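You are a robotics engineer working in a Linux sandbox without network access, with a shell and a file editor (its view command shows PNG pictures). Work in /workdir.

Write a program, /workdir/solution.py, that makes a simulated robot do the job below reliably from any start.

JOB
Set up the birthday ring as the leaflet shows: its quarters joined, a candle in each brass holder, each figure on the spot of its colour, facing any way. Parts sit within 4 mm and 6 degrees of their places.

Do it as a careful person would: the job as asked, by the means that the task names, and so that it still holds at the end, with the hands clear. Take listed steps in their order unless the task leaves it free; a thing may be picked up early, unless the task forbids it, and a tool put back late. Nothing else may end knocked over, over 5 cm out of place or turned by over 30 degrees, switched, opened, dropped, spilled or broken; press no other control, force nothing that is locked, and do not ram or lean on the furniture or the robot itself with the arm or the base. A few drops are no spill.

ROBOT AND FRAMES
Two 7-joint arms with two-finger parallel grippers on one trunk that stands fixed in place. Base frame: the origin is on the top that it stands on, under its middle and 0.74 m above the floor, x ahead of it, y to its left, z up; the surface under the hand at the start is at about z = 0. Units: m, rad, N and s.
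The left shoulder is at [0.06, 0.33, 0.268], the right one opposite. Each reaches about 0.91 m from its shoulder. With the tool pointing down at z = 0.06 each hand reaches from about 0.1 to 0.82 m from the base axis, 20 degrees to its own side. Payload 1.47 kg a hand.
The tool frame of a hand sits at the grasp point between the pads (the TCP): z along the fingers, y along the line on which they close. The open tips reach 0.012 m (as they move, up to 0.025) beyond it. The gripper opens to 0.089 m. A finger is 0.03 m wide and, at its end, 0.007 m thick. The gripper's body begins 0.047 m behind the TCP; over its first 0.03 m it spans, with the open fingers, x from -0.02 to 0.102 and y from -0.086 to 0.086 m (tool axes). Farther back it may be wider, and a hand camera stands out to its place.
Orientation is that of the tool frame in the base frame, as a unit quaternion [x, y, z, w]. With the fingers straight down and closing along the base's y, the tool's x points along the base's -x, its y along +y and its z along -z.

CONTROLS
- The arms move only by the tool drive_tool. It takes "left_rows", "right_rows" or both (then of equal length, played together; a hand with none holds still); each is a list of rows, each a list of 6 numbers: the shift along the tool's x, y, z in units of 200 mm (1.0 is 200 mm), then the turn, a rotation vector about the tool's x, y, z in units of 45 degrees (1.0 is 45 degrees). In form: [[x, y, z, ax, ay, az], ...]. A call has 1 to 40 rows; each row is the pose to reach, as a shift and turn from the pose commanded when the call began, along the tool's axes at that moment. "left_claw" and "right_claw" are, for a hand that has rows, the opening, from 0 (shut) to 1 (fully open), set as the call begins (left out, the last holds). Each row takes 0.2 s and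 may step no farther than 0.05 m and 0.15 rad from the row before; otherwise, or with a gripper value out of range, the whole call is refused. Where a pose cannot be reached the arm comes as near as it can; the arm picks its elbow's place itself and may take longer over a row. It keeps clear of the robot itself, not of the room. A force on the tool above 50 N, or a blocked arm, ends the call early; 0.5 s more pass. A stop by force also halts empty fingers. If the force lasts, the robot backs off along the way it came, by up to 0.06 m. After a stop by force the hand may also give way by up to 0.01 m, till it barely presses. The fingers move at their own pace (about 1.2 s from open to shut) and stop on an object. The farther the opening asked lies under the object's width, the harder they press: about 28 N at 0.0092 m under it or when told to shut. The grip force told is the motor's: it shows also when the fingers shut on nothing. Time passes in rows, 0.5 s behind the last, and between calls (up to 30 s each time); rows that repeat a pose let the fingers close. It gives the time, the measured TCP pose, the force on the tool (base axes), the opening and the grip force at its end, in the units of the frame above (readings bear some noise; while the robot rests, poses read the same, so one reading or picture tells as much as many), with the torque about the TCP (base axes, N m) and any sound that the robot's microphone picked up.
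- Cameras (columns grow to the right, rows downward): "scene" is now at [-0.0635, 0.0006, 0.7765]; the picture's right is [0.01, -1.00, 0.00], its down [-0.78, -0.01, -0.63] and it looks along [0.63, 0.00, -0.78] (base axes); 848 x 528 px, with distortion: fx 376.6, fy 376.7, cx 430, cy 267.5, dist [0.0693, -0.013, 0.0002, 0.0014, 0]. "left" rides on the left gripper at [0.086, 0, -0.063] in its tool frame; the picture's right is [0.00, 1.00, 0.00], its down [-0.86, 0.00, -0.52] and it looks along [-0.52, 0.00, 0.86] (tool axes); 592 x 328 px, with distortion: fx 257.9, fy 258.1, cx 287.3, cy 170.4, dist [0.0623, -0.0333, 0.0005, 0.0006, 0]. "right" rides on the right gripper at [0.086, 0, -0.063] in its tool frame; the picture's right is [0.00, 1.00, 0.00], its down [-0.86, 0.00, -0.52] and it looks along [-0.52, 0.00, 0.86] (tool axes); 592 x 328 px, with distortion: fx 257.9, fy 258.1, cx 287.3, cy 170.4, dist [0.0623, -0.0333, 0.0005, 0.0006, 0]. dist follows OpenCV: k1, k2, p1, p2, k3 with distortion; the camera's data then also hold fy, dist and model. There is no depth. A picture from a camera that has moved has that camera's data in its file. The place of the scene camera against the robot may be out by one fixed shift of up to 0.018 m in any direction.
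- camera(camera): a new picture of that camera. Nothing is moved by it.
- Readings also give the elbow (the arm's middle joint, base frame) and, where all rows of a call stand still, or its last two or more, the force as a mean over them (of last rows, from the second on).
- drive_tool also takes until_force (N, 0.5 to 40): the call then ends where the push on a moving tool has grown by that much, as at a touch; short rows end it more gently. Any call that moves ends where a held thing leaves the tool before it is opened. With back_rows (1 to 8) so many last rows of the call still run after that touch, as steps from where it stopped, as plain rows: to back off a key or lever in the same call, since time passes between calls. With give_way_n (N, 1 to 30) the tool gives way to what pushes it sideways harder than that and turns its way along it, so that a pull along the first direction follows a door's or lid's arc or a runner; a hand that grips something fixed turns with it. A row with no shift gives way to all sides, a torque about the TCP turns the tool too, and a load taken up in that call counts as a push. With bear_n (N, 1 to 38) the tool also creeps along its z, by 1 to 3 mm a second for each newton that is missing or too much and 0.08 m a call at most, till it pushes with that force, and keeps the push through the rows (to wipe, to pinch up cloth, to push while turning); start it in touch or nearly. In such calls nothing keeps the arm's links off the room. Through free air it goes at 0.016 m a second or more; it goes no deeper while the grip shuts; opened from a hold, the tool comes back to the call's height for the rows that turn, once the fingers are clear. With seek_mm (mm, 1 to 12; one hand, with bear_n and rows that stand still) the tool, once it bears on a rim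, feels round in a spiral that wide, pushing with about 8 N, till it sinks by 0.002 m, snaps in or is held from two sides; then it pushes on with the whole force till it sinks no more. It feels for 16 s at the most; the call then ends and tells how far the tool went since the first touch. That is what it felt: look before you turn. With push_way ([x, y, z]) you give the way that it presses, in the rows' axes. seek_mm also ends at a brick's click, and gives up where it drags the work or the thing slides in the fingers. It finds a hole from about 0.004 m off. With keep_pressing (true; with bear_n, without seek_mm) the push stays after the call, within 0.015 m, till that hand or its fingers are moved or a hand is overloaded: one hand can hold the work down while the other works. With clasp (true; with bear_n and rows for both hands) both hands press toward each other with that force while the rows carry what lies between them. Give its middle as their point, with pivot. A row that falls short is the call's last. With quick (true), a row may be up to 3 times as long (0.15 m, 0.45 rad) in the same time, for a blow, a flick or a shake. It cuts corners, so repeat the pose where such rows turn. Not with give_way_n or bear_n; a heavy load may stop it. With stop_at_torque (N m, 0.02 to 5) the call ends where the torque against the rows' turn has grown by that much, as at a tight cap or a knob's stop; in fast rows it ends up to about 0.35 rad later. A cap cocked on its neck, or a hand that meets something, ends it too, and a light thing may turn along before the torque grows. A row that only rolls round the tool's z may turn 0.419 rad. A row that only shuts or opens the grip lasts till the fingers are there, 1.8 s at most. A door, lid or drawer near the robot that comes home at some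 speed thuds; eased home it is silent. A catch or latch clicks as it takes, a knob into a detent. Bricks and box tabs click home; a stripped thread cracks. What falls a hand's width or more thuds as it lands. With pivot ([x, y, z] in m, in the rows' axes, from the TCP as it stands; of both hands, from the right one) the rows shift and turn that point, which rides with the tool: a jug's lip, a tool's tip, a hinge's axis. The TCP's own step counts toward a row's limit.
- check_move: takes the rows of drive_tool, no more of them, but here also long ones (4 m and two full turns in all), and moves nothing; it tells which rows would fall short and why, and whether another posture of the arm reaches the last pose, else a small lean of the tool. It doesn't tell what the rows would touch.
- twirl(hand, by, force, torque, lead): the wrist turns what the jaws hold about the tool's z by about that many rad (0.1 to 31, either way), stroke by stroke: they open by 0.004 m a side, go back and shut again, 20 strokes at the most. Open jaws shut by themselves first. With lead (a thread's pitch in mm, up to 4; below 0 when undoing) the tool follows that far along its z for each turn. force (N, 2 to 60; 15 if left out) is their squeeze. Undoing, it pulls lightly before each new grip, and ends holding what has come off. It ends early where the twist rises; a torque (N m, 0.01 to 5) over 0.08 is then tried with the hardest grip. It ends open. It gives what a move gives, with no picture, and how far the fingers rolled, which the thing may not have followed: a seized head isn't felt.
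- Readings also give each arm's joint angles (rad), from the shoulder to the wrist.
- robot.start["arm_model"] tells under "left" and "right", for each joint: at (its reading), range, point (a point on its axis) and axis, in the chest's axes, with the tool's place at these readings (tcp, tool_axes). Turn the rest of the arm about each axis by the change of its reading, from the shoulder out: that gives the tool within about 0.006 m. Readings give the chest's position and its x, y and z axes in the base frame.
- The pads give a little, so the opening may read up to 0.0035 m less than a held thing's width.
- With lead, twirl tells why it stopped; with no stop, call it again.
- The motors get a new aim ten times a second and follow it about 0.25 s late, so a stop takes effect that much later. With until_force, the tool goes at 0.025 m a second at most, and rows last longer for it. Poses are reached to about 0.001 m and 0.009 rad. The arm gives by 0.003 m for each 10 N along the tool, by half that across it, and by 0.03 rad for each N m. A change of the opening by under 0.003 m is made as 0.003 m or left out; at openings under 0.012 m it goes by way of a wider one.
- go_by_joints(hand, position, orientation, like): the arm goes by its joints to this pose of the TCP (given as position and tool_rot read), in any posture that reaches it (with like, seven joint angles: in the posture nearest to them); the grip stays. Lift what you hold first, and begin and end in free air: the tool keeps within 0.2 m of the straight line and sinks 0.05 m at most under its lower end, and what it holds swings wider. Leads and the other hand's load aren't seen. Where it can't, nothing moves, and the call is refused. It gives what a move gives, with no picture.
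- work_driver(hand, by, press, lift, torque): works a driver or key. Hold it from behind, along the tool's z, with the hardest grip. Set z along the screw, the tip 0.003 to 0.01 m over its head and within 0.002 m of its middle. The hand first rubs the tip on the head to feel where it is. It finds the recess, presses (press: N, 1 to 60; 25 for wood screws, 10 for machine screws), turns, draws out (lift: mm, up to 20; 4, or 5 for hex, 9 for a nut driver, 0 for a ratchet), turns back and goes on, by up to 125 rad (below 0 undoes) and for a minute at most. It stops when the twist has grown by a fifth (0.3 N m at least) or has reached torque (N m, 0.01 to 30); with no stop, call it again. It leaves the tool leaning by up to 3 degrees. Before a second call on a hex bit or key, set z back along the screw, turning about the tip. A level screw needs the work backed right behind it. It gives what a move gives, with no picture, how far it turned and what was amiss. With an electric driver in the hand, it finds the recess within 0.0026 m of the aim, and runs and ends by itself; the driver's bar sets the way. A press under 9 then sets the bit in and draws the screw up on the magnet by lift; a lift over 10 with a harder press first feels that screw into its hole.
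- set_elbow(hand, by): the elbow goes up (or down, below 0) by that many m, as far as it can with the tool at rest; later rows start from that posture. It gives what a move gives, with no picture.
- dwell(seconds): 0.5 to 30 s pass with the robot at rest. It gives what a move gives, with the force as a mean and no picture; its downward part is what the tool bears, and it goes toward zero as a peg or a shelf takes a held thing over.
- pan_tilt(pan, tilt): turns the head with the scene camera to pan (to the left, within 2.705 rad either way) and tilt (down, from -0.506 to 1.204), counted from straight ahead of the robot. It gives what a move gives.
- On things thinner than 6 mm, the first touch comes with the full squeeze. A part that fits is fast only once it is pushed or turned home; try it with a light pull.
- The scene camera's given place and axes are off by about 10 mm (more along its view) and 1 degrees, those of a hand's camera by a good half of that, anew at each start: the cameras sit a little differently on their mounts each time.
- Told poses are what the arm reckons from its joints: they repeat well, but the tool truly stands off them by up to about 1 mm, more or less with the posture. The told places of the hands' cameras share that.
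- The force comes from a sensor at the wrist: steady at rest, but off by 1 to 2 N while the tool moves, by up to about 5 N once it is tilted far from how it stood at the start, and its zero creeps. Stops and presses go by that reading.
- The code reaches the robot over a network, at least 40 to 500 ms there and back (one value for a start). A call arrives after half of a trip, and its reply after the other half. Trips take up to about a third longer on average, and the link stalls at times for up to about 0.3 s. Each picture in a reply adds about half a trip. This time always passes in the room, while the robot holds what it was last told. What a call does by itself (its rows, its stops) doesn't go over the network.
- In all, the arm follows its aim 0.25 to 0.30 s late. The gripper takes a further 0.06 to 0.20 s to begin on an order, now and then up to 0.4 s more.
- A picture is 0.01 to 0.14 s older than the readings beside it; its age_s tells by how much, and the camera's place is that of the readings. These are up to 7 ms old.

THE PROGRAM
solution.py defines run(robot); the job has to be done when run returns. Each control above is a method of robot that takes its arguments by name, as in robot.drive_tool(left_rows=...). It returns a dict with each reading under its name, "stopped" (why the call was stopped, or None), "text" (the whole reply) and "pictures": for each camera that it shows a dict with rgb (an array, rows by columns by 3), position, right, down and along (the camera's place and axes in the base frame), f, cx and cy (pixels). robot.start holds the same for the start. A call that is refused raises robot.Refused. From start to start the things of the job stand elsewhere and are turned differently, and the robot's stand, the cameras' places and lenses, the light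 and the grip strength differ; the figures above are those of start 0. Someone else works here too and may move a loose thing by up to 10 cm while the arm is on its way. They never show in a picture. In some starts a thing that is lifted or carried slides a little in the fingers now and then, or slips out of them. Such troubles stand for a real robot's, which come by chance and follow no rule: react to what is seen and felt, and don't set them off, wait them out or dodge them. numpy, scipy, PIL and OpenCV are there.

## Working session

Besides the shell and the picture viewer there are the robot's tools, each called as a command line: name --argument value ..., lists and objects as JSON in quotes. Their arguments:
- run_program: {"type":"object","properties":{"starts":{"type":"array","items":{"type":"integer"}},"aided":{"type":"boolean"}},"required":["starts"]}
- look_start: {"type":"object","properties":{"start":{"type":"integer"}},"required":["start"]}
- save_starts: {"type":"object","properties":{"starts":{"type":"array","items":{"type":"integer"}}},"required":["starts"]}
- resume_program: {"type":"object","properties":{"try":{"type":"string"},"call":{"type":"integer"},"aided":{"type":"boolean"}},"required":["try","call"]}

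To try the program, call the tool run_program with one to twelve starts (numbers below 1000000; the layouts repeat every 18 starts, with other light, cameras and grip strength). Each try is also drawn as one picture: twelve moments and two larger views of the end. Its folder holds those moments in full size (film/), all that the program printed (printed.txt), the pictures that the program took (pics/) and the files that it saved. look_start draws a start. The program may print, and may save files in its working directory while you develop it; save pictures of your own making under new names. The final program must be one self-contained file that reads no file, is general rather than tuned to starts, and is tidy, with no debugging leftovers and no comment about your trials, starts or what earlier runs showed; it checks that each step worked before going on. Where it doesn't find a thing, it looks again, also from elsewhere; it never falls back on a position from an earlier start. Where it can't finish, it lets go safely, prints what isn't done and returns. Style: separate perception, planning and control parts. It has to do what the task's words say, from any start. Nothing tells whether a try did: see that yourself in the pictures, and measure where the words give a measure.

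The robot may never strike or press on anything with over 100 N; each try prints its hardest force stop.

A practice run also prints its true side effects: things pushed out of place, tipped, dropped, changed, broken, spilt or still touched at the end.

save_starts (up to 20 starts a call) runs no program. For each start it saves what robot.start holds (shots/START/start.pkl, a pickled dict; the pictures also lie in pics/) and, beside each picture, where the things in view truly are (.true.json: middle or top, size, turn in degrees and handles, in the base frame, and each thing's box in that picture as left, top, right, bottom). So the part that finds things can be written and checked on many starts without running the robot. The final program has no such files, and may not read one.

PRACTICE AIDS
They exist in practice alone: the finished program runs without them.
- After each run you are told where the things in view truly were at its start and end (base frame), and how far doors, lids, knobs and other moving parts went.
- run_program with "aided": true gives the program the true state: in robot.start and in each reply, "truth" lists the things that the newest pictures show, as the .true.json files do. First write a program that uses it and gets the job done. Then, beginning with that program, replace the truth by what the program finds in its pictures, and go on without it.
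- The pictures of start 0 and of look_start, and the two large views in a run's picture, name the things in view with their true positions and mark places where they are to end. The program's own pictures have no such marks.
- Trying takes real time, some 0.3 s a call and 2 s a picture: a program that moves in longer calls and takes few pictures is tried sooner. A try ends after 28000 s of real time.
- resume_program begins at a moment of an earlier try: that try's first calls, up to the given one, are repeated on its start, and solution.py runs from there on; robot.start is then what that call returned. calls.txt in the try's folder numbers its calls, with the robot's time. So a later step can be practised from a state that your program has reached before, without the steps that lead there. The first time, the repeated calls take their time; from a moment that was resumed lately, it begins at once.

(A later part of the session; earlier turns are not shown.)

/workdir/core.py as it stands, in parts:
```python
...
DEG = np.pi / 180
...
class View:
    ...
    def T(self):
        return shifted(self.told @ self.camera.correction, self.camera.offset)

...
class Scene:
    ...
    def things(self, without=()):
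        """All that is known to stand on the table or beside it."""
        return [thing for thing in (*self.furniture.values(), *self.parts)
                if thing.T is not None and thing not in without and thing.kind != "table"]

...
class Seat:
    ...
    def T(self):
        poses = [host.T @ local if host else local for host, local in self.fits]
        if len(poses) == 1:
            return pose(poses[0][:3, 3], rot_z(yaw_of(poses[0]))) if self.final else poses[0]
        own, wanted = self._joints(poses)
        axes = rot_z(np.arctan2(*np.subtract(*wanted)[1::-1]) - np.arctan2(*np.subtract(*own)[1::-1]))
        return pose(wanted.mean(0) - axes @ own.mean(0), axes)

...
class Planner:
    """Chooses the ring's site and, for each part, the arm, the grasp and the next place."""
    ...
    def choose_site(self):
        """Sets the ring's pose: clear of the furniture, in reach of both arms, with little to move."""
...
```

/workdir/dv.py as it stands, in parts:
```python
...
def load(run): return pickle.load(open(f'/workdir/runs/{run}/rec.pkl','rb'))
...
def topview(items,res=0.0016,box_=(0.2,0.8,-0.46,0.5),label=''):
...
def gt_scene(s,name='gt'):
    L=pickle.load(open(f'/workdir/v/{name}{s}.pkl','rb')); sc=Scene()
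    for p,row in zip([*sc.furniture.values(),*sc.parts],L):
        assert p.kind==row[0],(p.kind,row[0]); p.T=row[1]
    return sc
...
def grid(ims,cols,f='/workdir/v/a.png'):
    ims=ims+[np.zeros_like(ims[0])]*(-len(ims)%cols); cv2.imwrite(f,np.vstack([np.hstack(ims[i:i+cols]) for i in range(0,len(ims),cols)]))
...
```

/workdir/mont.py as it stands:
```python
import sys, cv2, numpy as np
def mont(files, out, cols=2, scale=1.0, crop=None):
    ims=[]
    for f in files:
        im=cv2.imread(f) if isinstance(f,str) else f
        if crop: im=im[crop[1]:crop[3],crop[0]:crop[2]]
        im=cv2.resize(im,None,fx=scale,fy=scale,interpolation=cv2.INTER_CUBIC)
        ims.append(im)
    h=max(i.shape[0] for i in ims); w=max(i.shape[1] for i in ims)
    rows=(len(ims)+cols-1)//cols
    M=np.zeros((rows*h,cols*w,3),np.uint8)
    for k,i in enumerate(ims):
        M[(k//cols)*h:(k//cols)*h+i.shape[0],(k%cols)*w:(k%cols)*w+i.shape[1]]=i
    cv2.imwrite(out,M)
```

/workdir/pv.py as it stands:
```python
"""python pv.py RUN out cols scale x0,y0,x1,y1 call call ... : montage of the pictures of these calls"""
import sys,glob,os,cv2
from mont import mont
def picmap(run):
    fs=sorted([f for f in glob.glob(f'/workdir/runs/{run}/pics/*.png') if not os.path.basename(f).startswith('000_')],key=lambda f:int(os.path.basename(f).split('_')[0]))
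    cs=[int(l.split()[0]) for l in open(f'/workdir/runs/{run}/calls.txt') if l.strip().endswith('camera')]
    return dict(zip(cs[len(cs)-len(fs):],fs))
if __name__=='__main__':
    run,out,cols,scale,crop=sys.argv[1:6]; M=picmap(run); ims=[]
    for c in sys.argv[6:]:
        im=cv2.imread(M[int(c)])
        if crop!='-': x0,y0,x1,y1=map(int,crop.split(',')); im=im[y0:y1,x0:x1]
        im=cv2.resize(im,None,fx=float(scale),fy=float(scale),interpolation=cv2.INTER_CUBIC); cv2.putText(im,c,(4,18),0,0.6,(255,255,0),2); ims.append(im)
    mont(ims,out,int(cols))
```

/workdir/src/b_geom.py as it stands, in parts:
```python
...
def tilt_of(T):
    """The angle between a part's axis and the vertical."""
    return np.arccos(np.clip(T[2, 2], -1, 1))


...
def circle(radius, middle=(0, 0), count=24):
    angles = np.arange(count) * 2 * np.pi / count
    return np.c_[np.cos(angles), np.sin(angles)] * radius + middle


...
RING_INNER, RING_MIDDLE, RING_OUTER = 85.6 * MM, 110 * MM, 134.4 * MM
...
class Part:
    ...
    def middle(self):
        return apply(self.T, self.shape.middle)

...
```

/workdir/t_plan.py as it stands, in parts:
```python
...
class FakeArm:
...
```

```bash
cd /workdir && cat src/e_search.py src/f_scene.py
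```

```text
# =============================================================================
# Perception: calibrating a camera and searching for things
# =============================================================================

def calibrate(views, shape, T):
    """Corrects the views' camera so that they agree on a shape that lies flat on the table."""
    camera = views[0].camera
    sigma = np.r_[0.05, 0.05, 1 * MM, 0.1 * DEG, 0.1 * DEG, 1, [0.01] * 3, [1.5 * DEG] * 3]
    for reach in (22, 14, 9, 6, 4, 2.5, 1.5, 1.5):
        about, blocks, targets = apply(T, shape.middle), [], []
        for view in views:
            outline = visible_outline(view, shape, T, ())
            if len(outline.points) > 5:
                rows, misses = edge_equations(view, outline, T, reach, about)
                turn_rows = rows[:, 3:] + np.cross(about - view.T[:3, 3], rows[:, :3])
                blocks.append(np.c_[rows, -rows[:, :3] @ view.T[:3, :3], -turn_rows @ view.T[:3, :3]])
                targets.append(misses)
        if not blocks:
            break
        rows, targets = np.concatenate(blocks), np.concatenate(targets)
        state = np.r_[0, 0, about[2] - shape.middle[2], swing(UP, T[:3, 2]),
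                      camera.correction[:3, 3], rotation_vector(camera.correction[:3, :3])]
        step = np.linalg.solve(rows.T @ rows + np.diag(sigma ** -2), rows.T @ targets - state / sigma ** 2)
        T = shifted(turned(T, step[3:6], about), step[:3])
        camera.correction = camera.correction @ pose(step[6:9], rotation(step[9:]))
    error = UP * (apply(T, shape.middle)[2] - shape.middle[2])
    camera.offset = camera.offset - error
    return shifted(T, -error)


class Search:
    """Finds shapes by their colours in a set of views, in pixels that nothing known explains."""

    def __init__(self, views, low, high, known=(), cell=6 * MM):
        self.views = views
        self.random = np.random.default_rng(len(views))
        self.seen = [view.valid & ~view.cover(*view.fingers, 3) for view in views]
        self.free = [seen.copy() for seen in self.seen]
        grids = np.meshgrid(*[np.arange(a, b + cell / 2, cell) for a, b in zip(low, high)])
        self.voxels = np.stack(grids, -1).reshape(-1, 3).astype(np.float32)
        self.spots = [np.ravel_multi_index(view.pixels(self.voxels), view.valid.shape) for view in views]
        for shape, T in known:
            self.explain(shape, T)

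    def explain(self, shape, T):
        for view, free in zip(self.views, self.free):
            printed = shape is shape_of("leaflet")
            free &= ~(view.cover(shape, T, 2) if printed else view.explained(shape, T))

    def voxel_scores(self, material):
        """For each voxel, the share of the views that show the material's colour there."""
        fits = np.ascontiguousarray(colour_table()[:, MATERIAL[material]])
        total, count = 0, 1
        for view, seen, free, spots in zip(self.views, self.seen, self.free, self.spots):
            total = total + (fits[view.codes] * free).ravel()[spots]
            count = count + (0.4 * seen + 0.6 * free).ravel()[spots]
        return total / count

    def peaks(self, material, count, apart):
        scores, peaks = self.voxel_scores(material), []
        order = np.argsort(-scores)[:20000]
        order = order[scores[order] > 0.4 * scores[order[0]]]
        while len(order) and len(peaks) < count:
            peaks.append(self.voxels[order[0]])
            order = order[np.linalg.norm(self.voxels[order, :2] - peaks[-1][:2], axis=1) > apart]
        return np.array(peaks).reshape(-1, 3)

    def scores(self, shape, poses, samples):
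        """For many poses at once: the pixels that show the shape's colours, less those that don't."""
        pick = np.linspace(0, len(shape.face_points) - 1, samples).astype(int)
        pick = pick[shape.face_materials[pick] != MATERIAL["hole"]]
        turns = poses[:, :3, :3].transpose(0, 2, 1).astype(np.float32)
        points = shape.face_points[pick].astype(np.float32) @ turns + np.float32(poses[:, None, :3, 3])
        normals = shape.face_normals[pick].astype(np.float32) @ turns
        total = 0
        for view, free in zip(self.views, self.free):
            rays = np.float32(view.T[:3, 3]) - points
            facing = np.maximum(np.einsum("pnk,pnk->pn", normals, rays), 0)
            facing *= np.maximum(np.einsum("pnk,pnk->pn", rays, rays), 0.15 ** 2) ** -1.5
            at = view.pixels(points)
            fits = colour_table()[view.codes[at], shape.face_materials[pick]]
            total = total + (facing * free[at] * (fits - 0.3)).sum(1)
        return total / len(pick)

    def guesses(self, shape, material, peaks, attitude, levels, count):
        """Random resting poses that put a point of the material on a peak of its colour."""
        own = self.random.choice(shape.face_points[shape.face_materials == MATERIAL[material]], count)
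        most = np.pi / 3 if shape is shape_of("leaflet") else np.pi
        yaws = Rotation.from_rotvec(np.outer(self.random.uniform(-most, most, count), UP))
        poses = np.tile(np.eye(4), (count, 1, 1))
        poses[:, :3, :3] = yaws.as_matrix() @ attitude
        poses[:, :3, 3] = self.random.choice(peaks, count) - yaws.apply(own @ attitude.T)
        lowest = poses[:, 2, 3] + (shape.corners @ attitude[2]).min()
        level = np.array(levels)[np.abs(lowest[:, None] - levels).argmin(1)]
        poses[:, 2, 3] += level - lowest
        return poses

    def climb(self, shape, poses, freedom):
        """Improves each pose by random steps that grow smaller."""
        tries = 14
        for size in 0.72 ** np.arange(9):
            steps = self.random.normal(size=(len(poses), tries, 6)) * freedom * size
            steps[:, 0] = 0
            steps = steps.reshape(-1, 6)
            trials = np.repeat(poses, tries, axis=0)
            middles = trials[:, :3, :3] @ shape.middle + trials[:, :3, 3]
            turns = Rotation.from_rotvec(steps[:, 3:] * 0.012 / shape.radius).as_matrix()
            trials[:, :3, :3] = turns @ trials[:, :3, :3]
            trials[:, :3, 3] = middles + steps[:, :3] * 0.006 - trials[:, :3, :3] @ shape.middle
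            scores = self.scores(shape, trials, 110).reshape(-1, tries)
            poses = trials.reshape(-1, tries, 4, 4)[np.arange(len(poses)), scores.argmax(1)]
        return poses, scores.max(1)

    def candidates(self, shape, material, attitudes, levels, freedom, effort, holes=()):
        """The likeliest poses: the two best in holes and in each attitude, unless they fall far behind."""
        peaks = self.peaks(material, 5 * effort, min(0.7 * shape.radius, 0.04))
        found = []
        if len(holes):
            poses = np.array([shifted(spin, hole) for hole in holes for spin in SPINS[:None if shape.sidedness else 1]])
            found += zip(*distinct(shape, poses, self.scores(shape, poses, 110), 2))
        for attitude in attitudes if len(peaks) else ():
            share = effort / (1 + len(attitudes))
            poses = self.guesses(shape, material, peaks, attitude, levels, int(4000 * share))
            poses, _ = distinct(shape, poses, self.scores(shape, poses, 50), int(4 + 24 * share))
            found += zip(*distinct(shape, *self.climb(shape, poses, np.array(freedom)), 2))
        found.sort(key=lambda pair: -pair[1])
        return [T for T, score in found[:3 + effort] if score >= min(found[0][1], 0.55 * found[0][1])]


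def distinct(shape, poses, scores, count):
    """The best poses that differ clearly from each other, and their scores."""
    probes = shape.middle + np.array([[0, 0, 1], [0, 0, -1], [shape.sidedness, 0, 0]]) * shape.radius
    places = probes @ poses[:, :3, :3].transpose(0, 2, 1) + poses[:, None, :3, 3]
    left, chosen = np.argsort(-scores), []
    while len(left) and len(chosen) < count:
        chosen.append(left[0])
        left = left[np.linalg.norm(places[left] - places[left[0]], axis=2).max(1) > 0.5 * shape.radius]
    return poses[chosen], scores[chosen]


# =============================================================================
# Perception: the scene
# =============================================================================

# The colour by which each kind is looked for; large and unmistakable things come first.
KEY_COLOURS = {"blue": "blue", "red": "red", "green": "green", "yellow": "yellow",
               "peg board": "board", "quarter board": "board", "house": "purple", "heart": "pink",
               "tree": "green", "boat": "blue", "four": "red", "lighthouse": "red", "fish": "orange",
               "star": "yellow", "candle": "wax", "holder": "brass"}
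WORK_AREA = np.array([[0.2, -0.46, 0.005], [0.8, 0.47, 0.085]])
FOUND = 0.55


def best_views(views, point, count):
    """The nearest views that show a point, from directions as different as can be had."""
    views = [view for view in views if view.shows(point)]
    rays = np.array([view.T[:3, 3] - point for view in views]).reshape(-1, 3)
    worth, chosen = 1 / np.linalg.norm(rays, axis=1), []
    while len(chosen) < min(count, len(views)):
        chosen.append(worth.argmax())
        worth *= np.minimum(1, np.linalg.norm(unit(rays) - unit(rays[chosen[-1]]), axis=1) / 0.5)
        worth[chosen] = -1
    return [views[index] for index in chosen]


class Scene:
    """Where the furniture and the parts are, as far as the pictures have shown."""

    def __init__(self):
        self.furniture = {name: Part(name) for name in FURNITURE}
        self.parts = [Part(kind) for kind in (*QUARTERS, *FIGURES, *["holder"] * 4, *["candle"] * 4)]

    def of_kind(self, kind):
        return [part for part in self.parts if part.kind == kind]

    def things(self, without=()):
        """All that is known to stand on the table or beside it."""
        return [thing for thing in (*self.furniture.values(), *self.parts)
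                if thing.T is not None and thing not in without and thing.kind != "table"]

    def lost(self):
        return [thing for thing in (*self.furniture.values(), *self.parts) if thing.T is None]

    def known(self, without=()):
        return [(thing.shape, thing.T) for thing in self.things(without)]

    def find_table(self, views):
        """The table from its green top, and with it the counter that stands beside it."""
        search = Search(views, (0.3, -0.6, 0), (0.95, 0.6, 0))
        green = search.voxels[search.voxel_scores("table") > 0.5]
        corner = np.percentile(green, 99.5, axis=0)
        T = fit_pose(views, shape_of("table"), pose(corner), (0.02, 0.02, 1e-5, 1e-5, 1e-5, 0.03),
                     pose(corner), self.known([self.furniture["counter"]]), (14, 8, 4, 2))
        self.furniture["table"].T = self.furniture["counter"].T = T

    def find_leaflet(self, views):
        """The leaflet's stand: first its front edge, then its place along that, which few views tell."""
        shape, others = shape_of("leaflet"), self.known()

        def best_fit(poses):
            fits = [fit_pose(views, shape, T, (0.02, 0.02, 1e-5, 1e-5, 1e-5, 0.1), None, others, (20, 12, 6, 3, 1.5))
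                    for T in poses]
            return max(((agreement(views, shape, T, others), T) for T in fits), key=lambda pair: pair[0])

        guesses = Search(views, *WORK_AREA, others).candidates(shape, "white", [np.eye(3)], [0], (3, 3, 0, 0, 0, 3), 3)
        if guesses:
            front = best_fit(guesses)[1]
            score, T = best_fit([front @ pose((0, 0.025 * step, 0)) for step in range(-5, 6)])
            self.furniture["leaflet"].score = score
            self.furniture["leaflet"].T = T if score > 0.45 else None

    def holes(self):
        """The floors of all holes that can take a peg or a candle."""
        things = [self.furniture["peg board"], *self.parts]
        return np.concatenate([apply(thing.T, HOLES[thing.kind]) for thing in things
                               if thing.T is not None and thing.kind in HOLES] + [np.empty((0, 3))])

    def seated(self, T):
        """Whether a part with this pose stands in a hole."""
        return tilt_of(T) < 20 * DEG and (np.linalg.norm(self.holes() - T[:3, 3], axis=1) < 5 * MM).any()

    def rests(self, thing, T):
        """Whether a pose neither floats nor sinks into what lies beneath it."""
        if thing.kind in (*FURNITURE, *QUARTERS) or self.seated(T):
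            return True
        points = apply(T, thing.shape.probes)
        gaps = [shape.distance(apply(inverse(where), points)) for shape, where in self.known([thing])]
        return abs(min([points[:, 2].min(), *gaps])) < 3.5 * MM

    def riders(self, part):
        """The parts that stand in a part's holes."""
        holes = apply(part.T, HOLES.get(part.kind, np.empty((0, 3))))
        return [other for other in self.parts
                if other.T is not None and (np.linalg.norm(holes - other.T[:3, 3], axis=1) < 5 * MM).any()]

    def shift(self, part, T):
        """Gives a part a new pose; its riders go along."""
        for rider in self.riders(part):
            self.shift(rider, T @ inverse(part.T) @ rider.T)
        part.T = T

    def update(self, views, parts=(), held=None):
        """Measures the ring's quarters and these parts anew; forgets and returns what the views belie."""
        resting = [part for part in self.parts if part.T is not None and part is not held]
        for part in resting:
            near = [view for view in views if np.linalg.norm(view.T[:3, 3] - part.middle) < 0.34]
            if part in parts or (part.placed and part.kind in QUARTERS):
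                self.refit(part, best_views(near, part.middle, 5) if len(near) > 1 else near, part in parts)
            else:
                sight = near, part.shape, part.T, self.known([part])
                share, area = colour_match(*sight)
                if area > 0.35 and share < 0.42 and absence(*sight) > 0.2:
                    part.forget()
        return [part for part in resting if part.T is None]

    def refit(self, part, views, wanted):
        """Corrects a resting part's pose if the views show it, or forgets it if they belie it."""
        others, T = self.known([part]), part.T
        area = colour_match(views, part.shape, T, others)[1]
        if area < (0.06 if wanted else 0.4):
            return
        quarter, several = part.kind in QUARTERS, len(views) > 1
        if several:
            height, tilt = 2 * MM, (1.5 if quarter else 4) * DEG
        elif tilt_of(T) < (1.5 if quarter or part.kind == "candle" else 5) * DEG:
            T = turned(T, swing(T[:3, 2], UP), part.middle)
            height, tilt = (1.5 if quarter else 0.3) * MM, (1 if part.kind == "candle" else 0.2) * DEG
        else:
            height, tilt = 0.5 * MM, 1.5 * DEG
        sigma = 3 * MM, 3 * MM, height, tilt, tilt, (2 if quarter else 8) * DEG
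        fitted = fit_pose(views, part.shape, T, sigma, None, others, (7, 4, 2.5, 1.5))
        score = agreement(views, part.shape, fitted, others)
        if quarter and score < 0.65 and area > 0.2:
            wide = fit_pose(views, part.shape, T, sigma, None, others, (28, 20, 12, 7, 4, 2.5, 1.5))
            score, fitted = max((score, fitted), (agreement(views, part.shape, wide, others), wide),
                                key=lambda pair: pair[0])
        if score > 0.45:
            self.shift(part, fitted)
        elif area > 0.2 and (not part.placed or absence(views, part.shape, part.T, others) > -0.2):
            part.forget()

    def find(self, views, area=WORK_AREA):
        """Searches the views for what is lost, the plain cases first; the rest is left without a pose."""
        if self.furniture["leaflet"].T is None:
            self.find_leaflet(views)
        things = [thing for thing in self.lost() if thing.kind in KEY_COLOURS]
        search = Search(views, *area, self.known())
        for effort, enough in ((1, 0.72), (2, 0.62), (3, FOUND)):
            for thing in sorted(things, key=lambda thing: list(KEY_COLOURS).index(thing.kind)):
                if thing.T is None:
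                    score, T = self._best_candidate(search, thing, effort)
                    thing.score = score
                    if score > enough - 0.1 * (thing.kind in FURNITURE):
                        thing.T = T
                        search.explain(thing.shape, T)

    def _best_candidate(self, search, thing, effort):
        shape, flat, holes = thing.shape, np.eye(3), ()
        if thing.kind in FURNITURE:
            attitudes, levels, freedom = [flat], [0], (3, 3, 0, 0, 0, 3)
            sigma, reaches = (0.02, 0.02, 1e-5, 1e-5, 1e-5, 0.1), (20, 12, 6, 3, 1.5)
        elif thing.kind in QUARTERS:
            attitudes = [flat, rot_x(np.pi)] if effort > 2 else [flat]
            levels, freedom = [0, 0.009], (1.5, 1.5, 0.3 * effort, 0.3 * effort, 0.3 * effort, 1.5)
            sigma, reaches = (0.01, 0.01, 0.005, 0.1, 0.1, 0.1), (12, 7, 4, 2.5, 1.5)
        else:
            tilts = {"holder": (83, 180), "candle": (90,)}.get(thing.kind, (95, -95))
            attitudes = [flat] + [rot_x(tilt * DEG) for tilt in tilts]
            holes, wobble = self.holes(), 1.2 if effort > 2 else 0.12
            levels, freedom = [0, 0.006, 0.009, 0.02], (1, 1, 0.4 * effort, wobble, wobble, 1.5)
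            sigma, reaches = (0.004, 0.004, 0.004, 0.1, 0.1, 0.2), (6, 4, 2.5, 1.5)
        best, others = (0, None), self.known()
        for T in search.candidates(shape, KEY_COLOURS[thing.kind], attitudes, levels, freedom, effort, holes):
            views = best_views(search.views, apply(T, shape.middle), 6)
            T = fit_pose(views, shape, T, sigma, None, others, reaches)
            score = agreement(views, shape, T, others) * (1 if self.rests(thing, T) else 0.75)
            score *= 0.85 if tilt_of(T) > 150 * DEG else 1
            if score > best[0]:
                best = score, T
        return best
```

```bash
cd /workdir && cat dv.py rec.py build.py; cut -c1-200 src/c_colours.py | head -20
```

```text
"""development helpers"""
import pickle, glob, json, time, sys
from core import *
import core
from mont import mont
np.set_printoptions(precision=4,suppress=True,linewidth=200)
def toolpose(r,h): return pose(r[h+'_position'],Rotation.from_quat(r[h+'_tool_rot']).as_matrix())
def views_of(log,cams=None):
    cams=cams or {'left':Camera(),'right':Camera()}
    return [View(p,cams[h],toolpose(r,h),r[h+'_finger_gap']) for h,r,p in log],cams
def bgr(v): return np.clip(v.rgb[:,:,::-1],0,255).astype(np.uint8).copy()
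def overlay(v,items,s=2,occl=True,crop=None):
    im=cv2.resize(bgr(v),None,fx=s,fy=s,interpolation=cv2.INTER_CUBIC)
    for k,(sh,T) in enumerate(items):
        o=visible_outline(v,sh,T,[it for j,it in enumerate(items) if j!=k] if occl else [])
        if len(o.points):
            for u in v.project(apply(T,o.points))[0]:
                cv2.circle(im,tuple(((u+.5)*s*16-8).astype(int)),10,(255,255,0),-1,cv2.LINE_AA,4)
    if crop is not None:
        u=((v.project(crop[0])[0]+.5)*s).astype(int); r=crop[1]
        im=cv2.getRectSubPix(im,(2*r,2*r),(float(u[0]),float(u[1])))
    return im
def labels(v,items):
    H,W=v.valid.shape
    uu,vv=np.meshgrid(np.arange(W),np.arange(H))
    d=np.stack([(uu-v.centre[0])/v.focal[0],(vv-v.centre[1])/v.focal[1],np.ones((H,W))],-1)@v.T[:3,:3].T
    dep=np.full((H,W),np.inf); lab=np.full((H,W),-1); own=np.full((H,W),-1)
    for k,(sh,T) in enumerate([*items,v.fingers]):
        m=v.cover(sh,T,1)
        if not m.any(): continue
        dd=d[m]@T[:3,:3]; o=apply(inverse(T),v.T[:3,3])
        z,ma=map(np.concatenate,zip(*[sh.cast(o,dd[i:i+8000]) for i in range(0,len(dd),8000)]))
        b=z<dep[m]; idx=tuple(a[b] for a in np.nonzero(m)); dep[idx]=z[b]; lab[idx]=ma[b]; own[idx]=k
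    return lab,own,d
def gmm(X,k,it=25,seed=0):
    from scipy.cluster.vq import kmeans2
    rng=np.random.default_rng(seed); X=X[rng.permutation(len(X))[:30000]].astype(float)
    l=kmeans2(X*[1,1,.4],k,minit='++',seed=seed)[1] if k>1 else np.zeros(len(X),int)
    R=np.eye(k)[l]; U=np.ones_like(R)
    for _ in range(it):
        out=[];P=[];Us=[]
        for j in range(k):
            w=R[:,j]*U[:,j]; m=w@X/w.sum(); C=((X-m).T*w)@(X-m)/R[:,j].sum()+np.diag([.018,.018,.06])**2
            Lc=np.linalg.cholesky(C); d=(((X-m)@np.linalg.inv(Lc).T)**2).sum(1)
            P.append(R[:,j].mean()*(1+d/10)**-6.5/np.prod(np.diag(Lc))); Us.append(13/(10+d)); out.append((m,Lc,R[:,j].mean()))
        P=np.array(P).T; R=P/P.sum(1,keepdims=True); U=np.array(Us).T
    return out
def write_colours(S,K):
    lines=[]
    for name in MATERIALS:
        if name not in S: continue
        X=np.concatenate(S[name])
        for m,Lc,w in gmm(X,K.get(name,1)):
            print(name,len(X),round(w,2),m)
            if w>0.04: lines.append(f'    ("{name}", {tuple(int(round(a*1000)) for a in m)}, {tuple(int(round(a*1000)) for a in Lc[np.tril_indices(3)])}),')
    open('/workdir/src/c_colours.py','w').write('''
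# =============================================================================
# Perception: colours and views
# =============================================================================

# The materials' colours as clusters of colour_features, in thousandths: the
# mean, and the lower triangle of the covariance's Cholesky root.
COLOURS = (
'''+'\n'.join(lines)+'\n)\n')
def load(run): return pickle.load(open(f'/workdir/runs/{run}/rec.pkl','rb'))
def calls(run,lo=0,hi=10000,side=None):
    for i,(n,kw,r) in enumerate(load(run)):
        if not lo<=i<hi or n in('start','camera'): continue
        if isinstance(r,str): print(i,n,'REFUSED',r); continue
        h='left' if 'left_rows' in kw or kw.get('hand')=='left' else 'right'
        if side and h!=side: continue
        T=toolpose(r,h); az,le=azimuth_and_lean(T); t=r['text']; extra=[l for l in t.split('\n') if not l.split(':')[0].startswith(('time','left','right','chest','head'))]
        print(i,f"{r['time_s']:.0f}s",h[0],len(kw.get(h+'_rows',[])),T[:3,3],round(az/DEG),(le[:2]/DEG).round(),np.round(r[h+'_joint angles'],2),r[h+'_finger_gap'],r[h+'_ft_force'],{k:(round(v,3) if isinstance(v,float) else v) for k,v in kw.items() if 'rows' not in k} or '',' '.join(extra))
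def rec_views(run):
    cams={'left':Camera(),'right':Camera()}; V=[]; last=None
    for i,(n,kw,r) in enumerate(load(run)):
        if isinstance(r,str): continue
        if n=='camera':
            h=kw['camera']
            if h!='scene': v=View(r['pictures'][h],cams[h],toolpose(last,h),last[h+'_finger_gap']); v.side=h; v.index=i; V.append(v)
        else: last=r
    return V,cams
RUNS={s:(f'007_start{s}' if s<9 and s!=7 else f'008_start{s}') for s in range(18)}
NAMES={'blue ring':'blue','green ring':'green','yellow ring':'yellow','red ring':'red','holder':'holder','beeswax':'candle','four':'four','boat':'boat','fish':'fish','lighthouse':'lighthouse','star':'star','heart':'heart','tree':'tree','house':'house'}
def truth(s):
    out={}
    for f in glob.glob(f'/workdir/shots/{s}/pics/*.true.json'):
        for t in json.load(open(f))['things']:
            k=[v for n,v in NAMES.items() if n in t['name']]
            if k: out[(k[0],tuple(t['centre']))]=t
    return [(k[0],t) for k,t in out.items()]
def centre(kind,T):
    return apply(T,np.array([0.097,0,0.01]) if kind in QUARTERS else np.array([0,0,shape_of(kind).middle[2]]))
def cal_views(s):
    V,cams=rec_views(RUNS[s]); C=pickle.load(open('/workdir/cals.pkl','rb'))
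    for h in cams: cams[h].correction=C[s,h][0]; cams[h].offset=C[s,h][2]
    return V
def ortho(V,z,x0,x1,y0,y1,res,how='median'):
    xs=np.arange(x1,x0,-res); ys=np.arange(y1,y0,-res); X,Y=np.meshgrid(xs,ys,indexing='ij'); P=np.stack([X,Y,np.full(X.shape,z)],-1); A=[]
    for v in V:
        uv=v.project(P)[0].astype(np.float32); im=cv2.remap(v.rgb,uv[...,0],uv[...,1],cv2.INTER_LINEAR)
        ok=(v.valid&~v.cover(*v.fingers,4))[v.pixels(P)]; im[~ok]=np.nan; A.append(im)
    import warnings; warnings.simplefilter('ignore')
    return np.nan_to_num(np.nanmedian(np.array(A),0))[:,:,::-1].clip(0,255).astype(np.uint8).copy()
BGR={'red':(40,40,200),'green':(40,140,40),'blue':(200,90,40),'yellow':(30,200,230),'orange':(30,130,240),'pink':(170,130,240),'purple':(170,70,130),'white':(245,245,245),'brass':(40,130,160),'wax':(60,180,220),'brown':(40,70,110),'wood':(120,160,200),'board':(170,205,225),'table':(150,185,150),'floor':(90,90,90),'black':(30,30,30),'hole':(60,60,60)}
def topview(items,res=0.0016,box_=(0.2,0.8,-0.46,0.5),label=''):
    x0,x1,y0,y1=box_; im=np.full((int((x1-x0)/res),int((y1-y0)/res),3),110,np.uint8); sol=[]
    for sh,T in items:
        for c,m in zip(sh.solid_corners,sh.materials):
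            p=apply(T,c); sol.append((p[:,2].max(),p,MATERIALS[m]))
    for z,p,m in sorted(sol,key=lambda a:a[0]):
        uv=np.c_[(y1-p[:,1])/res,(x1-p[:,0])/res]; h=cv2.convexHull((uv*16).astype(np.int32))
        cv2.fillConvexPoly(im,h,BGR[m],cv2.LINE_AA,4)
    cv2.putText(im,label,(im.shape[1]//2,20),0,0.7,(0,0,0),2)
    return im
def gt_scene(s,name='gt'):
    L=pickle.load(open(f'/workdir/v/{name}{s}.pkl','rb')); sc=Scene()
    for p,row in zip([*sc.furniture.values(),*sc.parts],L):
        assert p.kind==row[0],(p.kind,row[0]); p.T=row[1]
    return sc
from pv import picmap
def pic_views(run,start,gaps=lambda c:0.0888):
    st=pickle.load(open(f'/workdir/shots/{start}/start.pkl','rb')); cams={'left':Camera(),'right':Camera()}; V={}
    mount={h:inverse(toolpose(st,h))@View(st['pictures'][h],Camera(),toolpose(st,h),0.08).told for h in cams}
    class L(dict):
        def __missing__(s,c):
            f=s.M[c]; h=f.split('_')[-1][:-4]; p=json.load(open(f[:-3]+'json')); p['rgb']=cv2.imread(f)[:,:,::-1]
            T=pose(p['position'],Rotation.from_matrix(np.array([p['right'],p['down'],p['along']]).T).as_matrix())
            v=View(p,cams[h],T@inverse(mount[h]),gaps(c)); v.side=h; v.index=c; s[c]=v; return v
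    V=L(); V.M=picmap(run)
    t=[t for k,t in truth(start) if k=='blue'][0]; yaw=(t['yaw']+90)*DEG
    T0=pose(np.array(t['centre'])-polar(0.097,yaw)-0.01*UP,rot_z(yaw)); cs=sorted(V.M)[:27]
    for h,orb in (('right',cs[2:8]),('left',cs[14:20])):
        b=calibrate([V[c] for c in orb],shape_of('blue'),T0)
        m=[V[c] for c in cs if V[c].side==h and agreement([V[c]],shape_of('blue'),b)>0.3]
        b=calibrate(m,shape_of('blue'),b); print(h,len(m),cams[h].offset*1000,cams[h].correction[:3,3]*1000,rotation_vector(cams[h].correction[:3,:3])/DEG,apply(b,shape_of('blue').middle))
    return V
class Run:
    """views of a recorded run with its calibration, and scenes from its snapshots"""
    def __init__(s,run):
        s.run=run; s.log=load(run); s.snaps=pickle.load(open(f'/workdir/runs/{run}/snaps.pkl','rb')); s.M=picmap(run); s.cams={}; s.cache={}
        for h,row in zip(('left','right'),s.snaps[0]['arms']):
            c=s.cams[h]=Camera(); _,_,c.correction,c.offset,c.gain,m=row; c.mounts=[m]*300
    def last(s,c):
        while s.log[c][0]=='camera' or isinstance(s.log[c][2],str): c-=1
        return s.log[c][2]
    def pics(s,lo=0,hi=99999): return [c for c,l in enumerate(s.log) if l and l[0]=='camera' and lo<=c<=hi]
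    def __getitem__(s,c):
        if c not in s.cache:
            h=s.log[c][1]['camera']; p=dict(s.log[c][2]['pictures'][h]); p['rgb']=cv2.imread(s.M[c])[:,:,::-1]; r=s.last(c)
            v=View(p,s.cams[h],toolpose(r,h),r[h+'_finger_gap']); v.side=h; v.index=c; s.cache[c]=v
        return s.cache[c]
    def scene(s,c,after=False):
        sn=[x for x in s.snaps if x['call']>=c][0] if after else [x for x in s.snaps if x['call']<=c][-1]; sc=Scene()
        for t,row in zip((*sc.furniture.values(),*sc.parts),sn['things']): t.T,t.placed=row
        sc.site=sn['site']; return sc
def label(im,t): cv2.putText(im,str(t),(4,16),0,0.55,(0,0,0),3); cv2.putText(im,str(t),(4,16),0,0.55,(255,255,255),1); return im
def grid(ims,cols,f='/workdir/v/a.png'):
    ims=ims+[np.zeros_like(ims[0])]*(-len(ims)%cols); cv2.imwrite(f,np.vstack([np.hstack(ims[i:i+cols]) for i in range(0,len(ims),cols)]))
def episodes(run):
    """(R, scene, part, held pose from the look before the grip, held views)"""
    import re
    R=Run(run); L=open(f'/workdir/runs/{run}/printed.txt').read().split('\n'); M=[(int(m[1]),m[2]) for l in L if (m:=re.match(r'\[(\d+)\] MOVE (\w+)',l))]+[(99999,'')]
    H=[int(m[1]) for l in L if (m:=re.match(r'\[(\d+)\] +held',l))]
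    for (a,kind),(b,_) in zip(M,M[1:]):
        cs=[c for c in H if a<c<=b]
        if not cs: continue
        sc=R.scene(a); v=R[cs[0]]; p=min(sc.of_kind(kind),key=lambda p:9 if p.T is None else np.linalg.norm(p.middle-v.tool[:3,3]))
        sc.refit(p,[R[R.pics(a+1,b)[0]]],True)
        if p.T is None: continue
        held=inverse(v.tool)@p.T
        if kind not in QUARTERS:
            held[1,3]=0
            if p.shape.sidedness and abs(held[1,1])>0.9: held=turned(held,swing(held[:3,1],np.array([0,np.sign(held[1,1]),0])),held[:3,3])
        yield R,sc,p,held,cs


# ---- development instrumentation ----
import time as _time, pickle as _pickle, traceback as _tb
np.set_printoptions(precision=4, suppress=True, linewidth=200)
_STATE = None
def _strip(r): return dict(r, pictures={c: {k: v for k, v in p.items() if k != 'rgb'} for c, p in r.get('pictures', {}).items()})
def _snap(job):
    sc = job.scene
    return dict(call=len(_R.log) - 1, start=_strip(_R.start), site=job.planner.site, things=[(t.T, t.placed) for t in (*sc.furniture.values(), *sc.parts)],
                arms=[(a.parked, a.told_aim, a.camera.correction, a.camera.offset, a.camera.gain, a.camera.mount) for a in job.pilot.arms])
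def _restore(job):
    sc = job.scene; job.planner.site = _STATE['site']
    for t, row in zip((*sc.furniture.values(), *sc.parts), _STATE['things']): t.T, t.placed = row
    for a, row in zip(job.pilot.arms, _STATE['arms']):
        a.parked, a.told_aim, a.camera.correction, a.camera.offset, a.camera.gain, m = row; a.camera.mounts = [m] * 30; a.look()
class Recorder:
    def __init__(s, robot):
        s.robot, s.start, s.Refused, s.snaps, s.first = robot, robot.start, robot.Refused, [], 0
        if _STATE:
            s.start = dict(_STATE['start'], **robot.dwell(seconds=0.5)); s.first = _STATE['call'] + 1
        s.log = [None] * s.first + [('start', {}, _strip(s.start))]
    def __getattr__(s, name):
        def call(**kw):
            try:
                r = getattr(s.robot, name)(**kw)
            except s.Refused as e:
                s.log.append((name, kw, str(e))); raise
            s.log.append((name, kw, _strip(r)))
            t = r.get('text', '')
            if name != 'camera':
                odd = [l for l in t.split('\n') if not l.startswith(('time', 'left', 'right', 'chest', 'head')) and 'as much as was asked' not in l and 'since the first touch' not in l]
                if odd: _p('    !!', ' | '.join(odd)[:400])
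            return r
        return call
    def save(s):
        _pickle.dump(s.log, open('rec.pkl', 'wb')); _pickle.dump(s.snaps, open('snaps.pkl', 'wb'))
_R = None
def _p(*a): print(f'[{len(_R.log) - 1}]', *a)
def _d(T):
    az, le = azimuth_and_lean(T); return f'{T[:3,3].round(3)} az{az/DEG:.0f} lean{np.linalg.norm(le)/DEG:.0f}'
def _m(v): return '(' + ' '.join(f'{x:.1f}' for x in v) + ')'
def _delta(A, B, p):
    D = B @ inverse(A); return _m((apply(D, p) - p) * 1000) + _m(rotation_vector(D[:3, :3]) / DEG)
def _wrap(owner, name):
    def deco(f):
        old = owner[name] if isinstance(owner, dict) else getattr(owner, name)
        static = not isinstance(owner, dict) and isinstance(owner.__dict__[name], staticmethod)
        new = lambda *a, **k: f(old, *a, **k)
        if isinstance(owner, dict): owner[name] = new
        else: setattr(owner, name, staticmethod(new) if static else new)
    return deco
@_wrap(Job, 'build')
def _(old, job):
    if _STATE: job.lookout.first_survey = lambda: _restore(job)
    old(job)
@_wrap(Job, 'attempt')
def _(old, job, m):
    _R.snaps.append(_snap(job))
    a = m.arm; e = a.read('elbow') - a.kinematics.shoulder; h = a.kinematics.heading(a.T[:3, 3])
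    _p(f'MOVE {m.part.kind} {a.side[0]} c{m.cost:.1f} (g{m.grasp.cost:.1f} p{m.pick.cost:.1f} r{m.release.cost:.1f}) w{m.grasp.width*1000:.0f} {_d(m.pick.way[0])} -> {_d(m.release.way[0])}', 'FINAL' if m.seat.final else f'tilt{tilt_of(m.seat.T)/DEG:.0f}', f't={max(x.reading["time_s"] for x in job.pilot.arms):.0f}')
    old(job, m)
    if m.seat.final and m.part.T is not None and all(h.T is not None for h in m.seat.hosts): _p('    misfit', _m(np.array(m.seat.misfit(m.part)) * (1000, 1000, 1 / DEG)))
@_wrap(Scene, 'refit')
def _(old, sc, part, views, wanted):
    T, mid = part.T, part.middle; old(sc, part, views, wanted)
    if part.T is None: _p('    refit', part.kind, 'LOST')
    elif part.T is T: wanted and _p('    refit', part.kind, 'unseen')
    elif wanted or difference(T, part.T, mid)[0] > 0.002: _p('    refit', part.kind, _delta(T, part.T, mid), f'{agreement(views, part.shape, part.T, sc.known([part])):.2f}')
@_wrap(Scene, 'update')
def _(old, sc, *a):
    g = old(sc, *a)
    if g: _p('    gone', [(p.kind, p.last_seen.round(3)) for p in g])
    return g
@_wrap(Arm, 'straighten')
def _(old, a):
    def off(): e = a.read('elbow') - a.kinematics.shoulder; h = a.kinematics.heading(a.T[:3, 3]); return 1000 * (e[1] * np.cos(h) - e[0] * np.sin(h))
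    o, t, T = off(), a.reading['time_s'], a.T; old(a)
    if a.reading['time_s'] > t: _p(f'    elbow {o:.0f} -> {off():.0f} {a.reading["time_s"] - t:.1f}s', _delta(T, a.T, T[:3, 3]))
@_wrap(Arm, 'press')
def _(old, a, rows, **k):
    T = a.T; old(a, rows, **k); _p('    press', *k, _m((a.T - T)[:3, 3] @ np.c_[T[:3, 0], T[:3, 1], UP] * 1000), f'{difference(T, a.T, UP)[1]/DEG:.1f}deg F{_m(a.read("ft_force"))}')
@_wrap(Job, 'inspect')
def _(old, job):
    _p('INSPECT'); old(job); sc = job.scene
    _p('    ring', ' '.join(p.kind[:4] + _m(min((np.array(s.misfit(p)) * (1000, 1000, 1 / DEG) for s in seats_for(sc, p, job.planner.site)), key=lambda m: m[0], default=())) for p in sc.parts if p.T is not None and p.placed))
@_wrap(Scene, 'find')
def _(old, sc, views, *a):
    things = sc.lost(); t = _time.time(); old(sc, views, *a)
    _p(f'FIND {len(views)} views {_time.time()-t:.0f}s', ' '.join(f'{p.kind}:{p.score:.2f}' + (f'@{p.middle.round(3)}/{tilt_of(p.T)/DEG:.0f}' if p.T is not None and len(things) < 8 else '') for p in things if p.score < 0.72 or len(things) < 8))
@_wrap(globals(), 'fit_held')
def _(old, view, shape, held, trust, occ):
    r = old(view, shape, held, trust, occ)
    _p('    held', None if r is None else _delta(held, r, np.array([0, 0, .018])) + f' {agreement([view], shape, view.tool @ r, occ):.2f}')
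    return r
@_wrap(Handler, '_lower')
def _(old, arm, seat, tool, attempt):
    h = old(arm, seat, tool, attempt)
    _p(f'    lower {h*1000:.1f} of {seat.depth*1000:.0f} gap {arm.gap} off', _m((arm.T - tool)[:3, 3] @ tool[:3, :2] * 1000))
    return h
@_wrap(Arm, 'look')
def _(old, arm):
    v = old(arm); v.index = len(_R.log) - 1; v.aim = arm.aim; _VIEWS.append(v); return v
_VIEWS = []
_run = run
def run(robot):
    global _R
    _R = Recorder(robot); t = _time.time()
    try: _run(_R)
    except Exception: print(_tb.format_exc())
    finally:
        print(f'{len(_R.log)} calls, {len(_VIEWS)} pictures, {_time.time()-t:.0f}s real, cpu {_time.process_time():.0f}s')
        if not getattr(type(robot), 'replay', False): _R.save()
"""python build.py [extra.py ...] [RUN:CALL] : concatenates src/*.py (and extras; RUN:CALL embeds a snapshot to resume from)"""
import sys,glob,pickle,base64
core=''.join(open(f).read() for f in sorted(glob.glob('/workdir/src/*.py')))
open('/workdir/core.py','w').write(core)
extra=''
for a in sys.argv[1:]:
    if ':' in a:
        run,call=a.split(':'); snaps=pickle.load(open(f'/workdir/runs/{run}/snaps.pkl','rb'))
        snap=[s for s in snaps if s['call']==int(call)][0]
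        extra+=f"import base64\n_STATE = _pickle.loads(base64.b64decode({base64.b64encode(pickle.dumps(snap))!r}))\n"
    else: extra+=open(a).read()
open('/workdir/solution.py','w').write(core+extra)

# =============================================================================
# Perception: colours and views
# =============================================================================

# The materials' colours as clusters of colour_features, in thousandths: the
# mean, and the lower triangle of the covariance's Cholesky root.
COLOURS = (
    ("red", (667, -232, 4511), (128, -20, 108, -47, -13, 215)),
    ("red", (841, -173, 4489), (83, -15, 62, -71, 115, 159)),
    ("green", (-483, -602, 4270), (136, 20, 52, -53, 87, 171)),
    ("green", (-583, -493, 4735), (52, 38, 60, 32, 51, 100)),
    ("blue", (-328, 297, 4235), (144, -72, 54, 85, 50, 194)),
    ("blue", (-385, 380, 4781), (66, -11, 35, -5, -23, 109)),
    ("yellow", (164, -972, 4935), (27, -39, 116, -50, 38, 120)),
    ("yellow", (215, -1113, 4497), (32, -47, 155, -64, -12, 191)),
    ("orange", (445, -629, 4914), (59, -38, 69, -40, 14, 103)),
    ("orange", (562, -787, 4544), (44, -59, 74, -69, 3, 144)),
    ("pink", (448, 150, 5162), (45, 3, 30, -76, 39, 106)),
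    ("pink", (461, 64, 4824), (75, 44, 61, -2, 22, 167)),
```

```bash
cd /workdir && python build.py && cat > t14.py <<'EOF'
from t_plan import *
ims=[]
for s in map(int,sys.argv[1:]):
    sc=gt_scene(s)
    st=pickle.load(open(f'shots/{s}/start.pkl','rb')); arms=[FakeArm(h,st) for h in('left','right')]
    P=Planner(sc,arms); P.choose_site()
    im=topview([(t.shape,t.T) for t in [sc.furniture['table'],*sc.things()]],label=str(s))
    cv2.circle(im,(int((0.5-P.site[1,3])/0.0016),int((0.8-P.site[0,3])/0.0016)),int(RING_OUTER/0.0016),(0,0,255),1)
    ims.append(im)
    for p in sc.parts:
        if not p.upright: print(s,p.kind,p.middle.round(3),'axis',p.T[:3,2].round(2),round(tilt_of(p.T)/DEG))
grid(ims,3)
EOF
python t14.py 4 7 10 16 13 5
```

```text
Traceback (most recent call last):
  File "/workdir/t14.py", line 7, in <module>
    im=topview([(t.shape,t.T) for t in [sc.furniture['table'],*sc.things()]],label=str(s))
  File "/workdir/dv.py", line 113, in topview
    cv2.fillConvexPoly(im,h,BGR[m],cv2.LINE_AA,4)
                            ~~~^^^
KeyError: 'bore'
```

View /workdir/v/a.png

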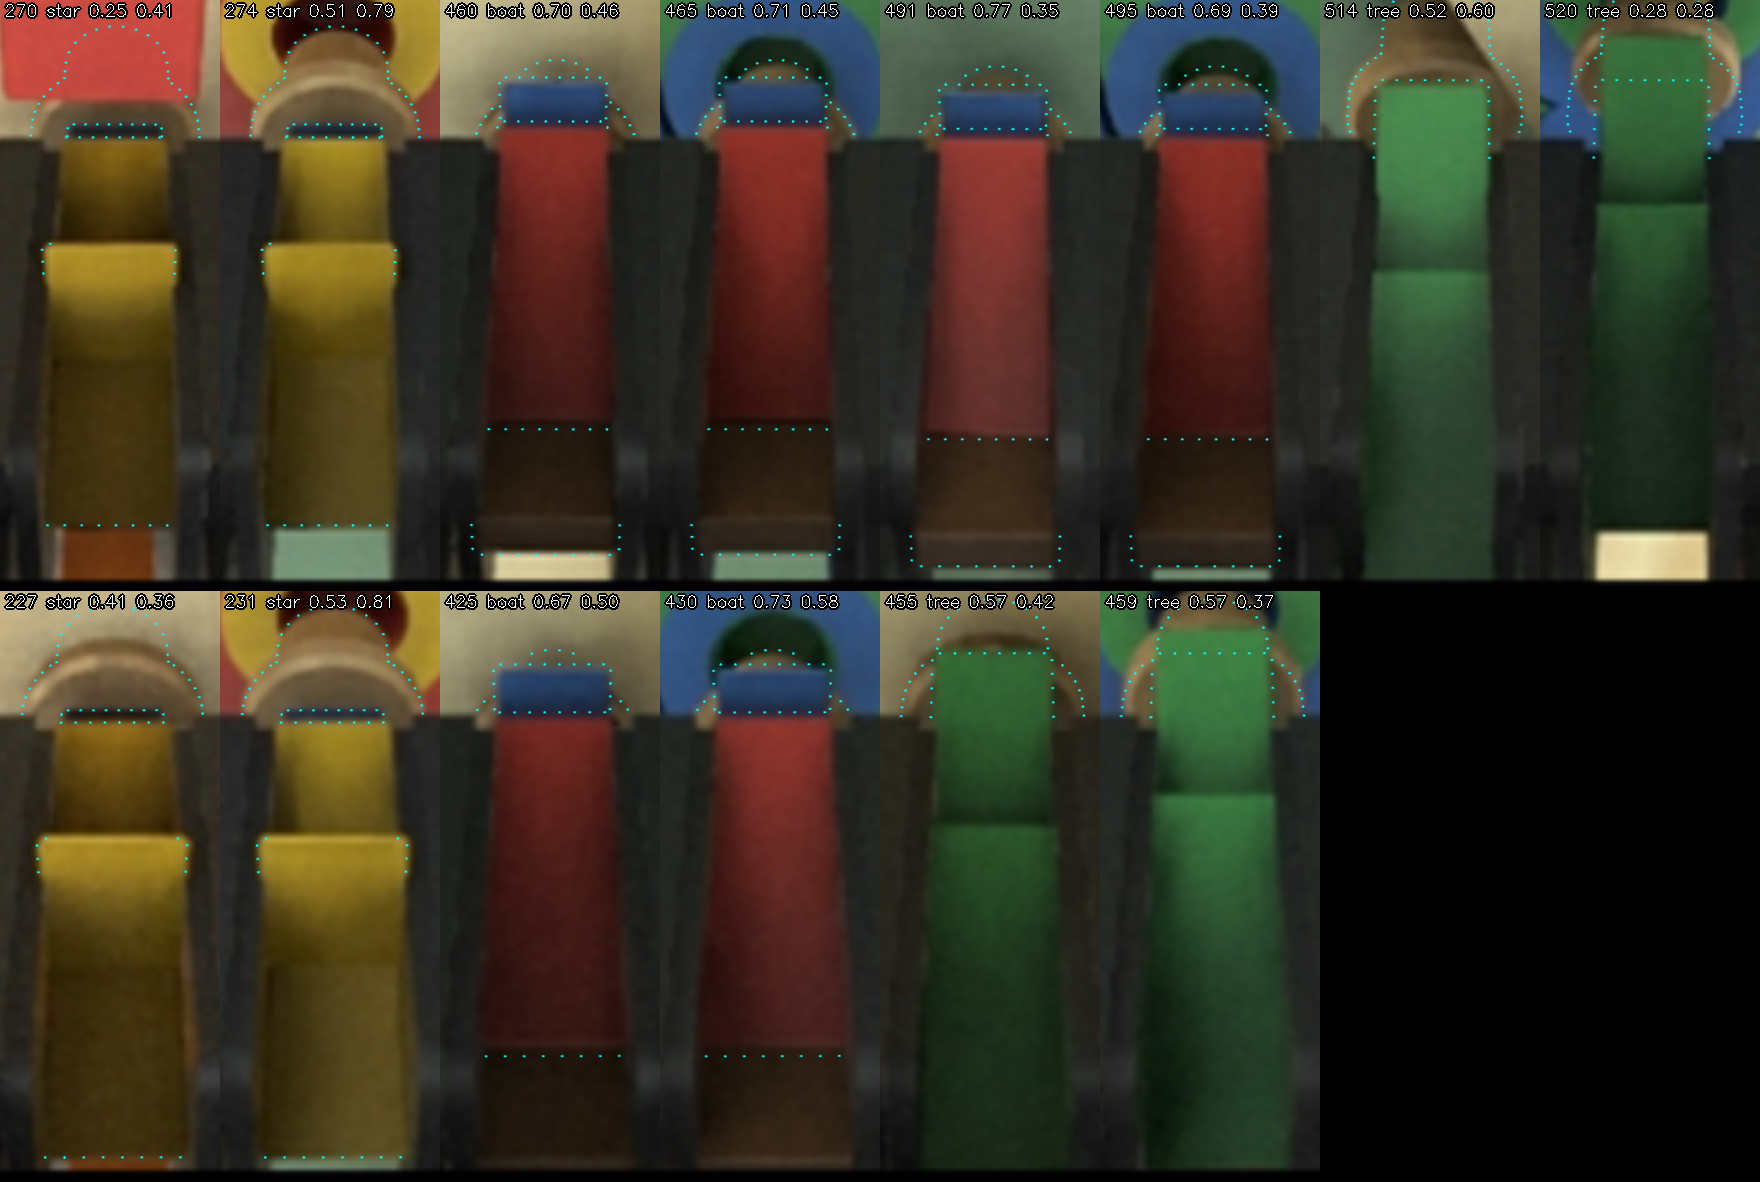

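```bash
cd /workdir && sed -i "s/'hole':(60,60,60)}/'hole':(60,60,60),'bore':(20,70,90)}/" dv.py && python t14.py 4 7 10 16 13 5
```

```text
4 holder [0.666 0.432 0.009] axis [0.03 0.96 0.28] 74
7 holder [0.72  0.388 0.009] axis [0.98 0.02 0.2 ] 79
10 house [0.57  0.09  0.009] axis [-0.57 -0.82 -0.11] 96
10 holder [0.679 0.134 0.009] axis [-0.05 -1.    0.04] 88
10 holder [0.57  0.433 0.01 ] axis [-0.06  0.97  0.25] 76
16 house [0.683 0.106 0.009] axis [ 0.34 -0.94 -0.09] 95
16 holder [0.63  0.433 0.01 ] axis [-0.04  0.97  0.22] 77
```

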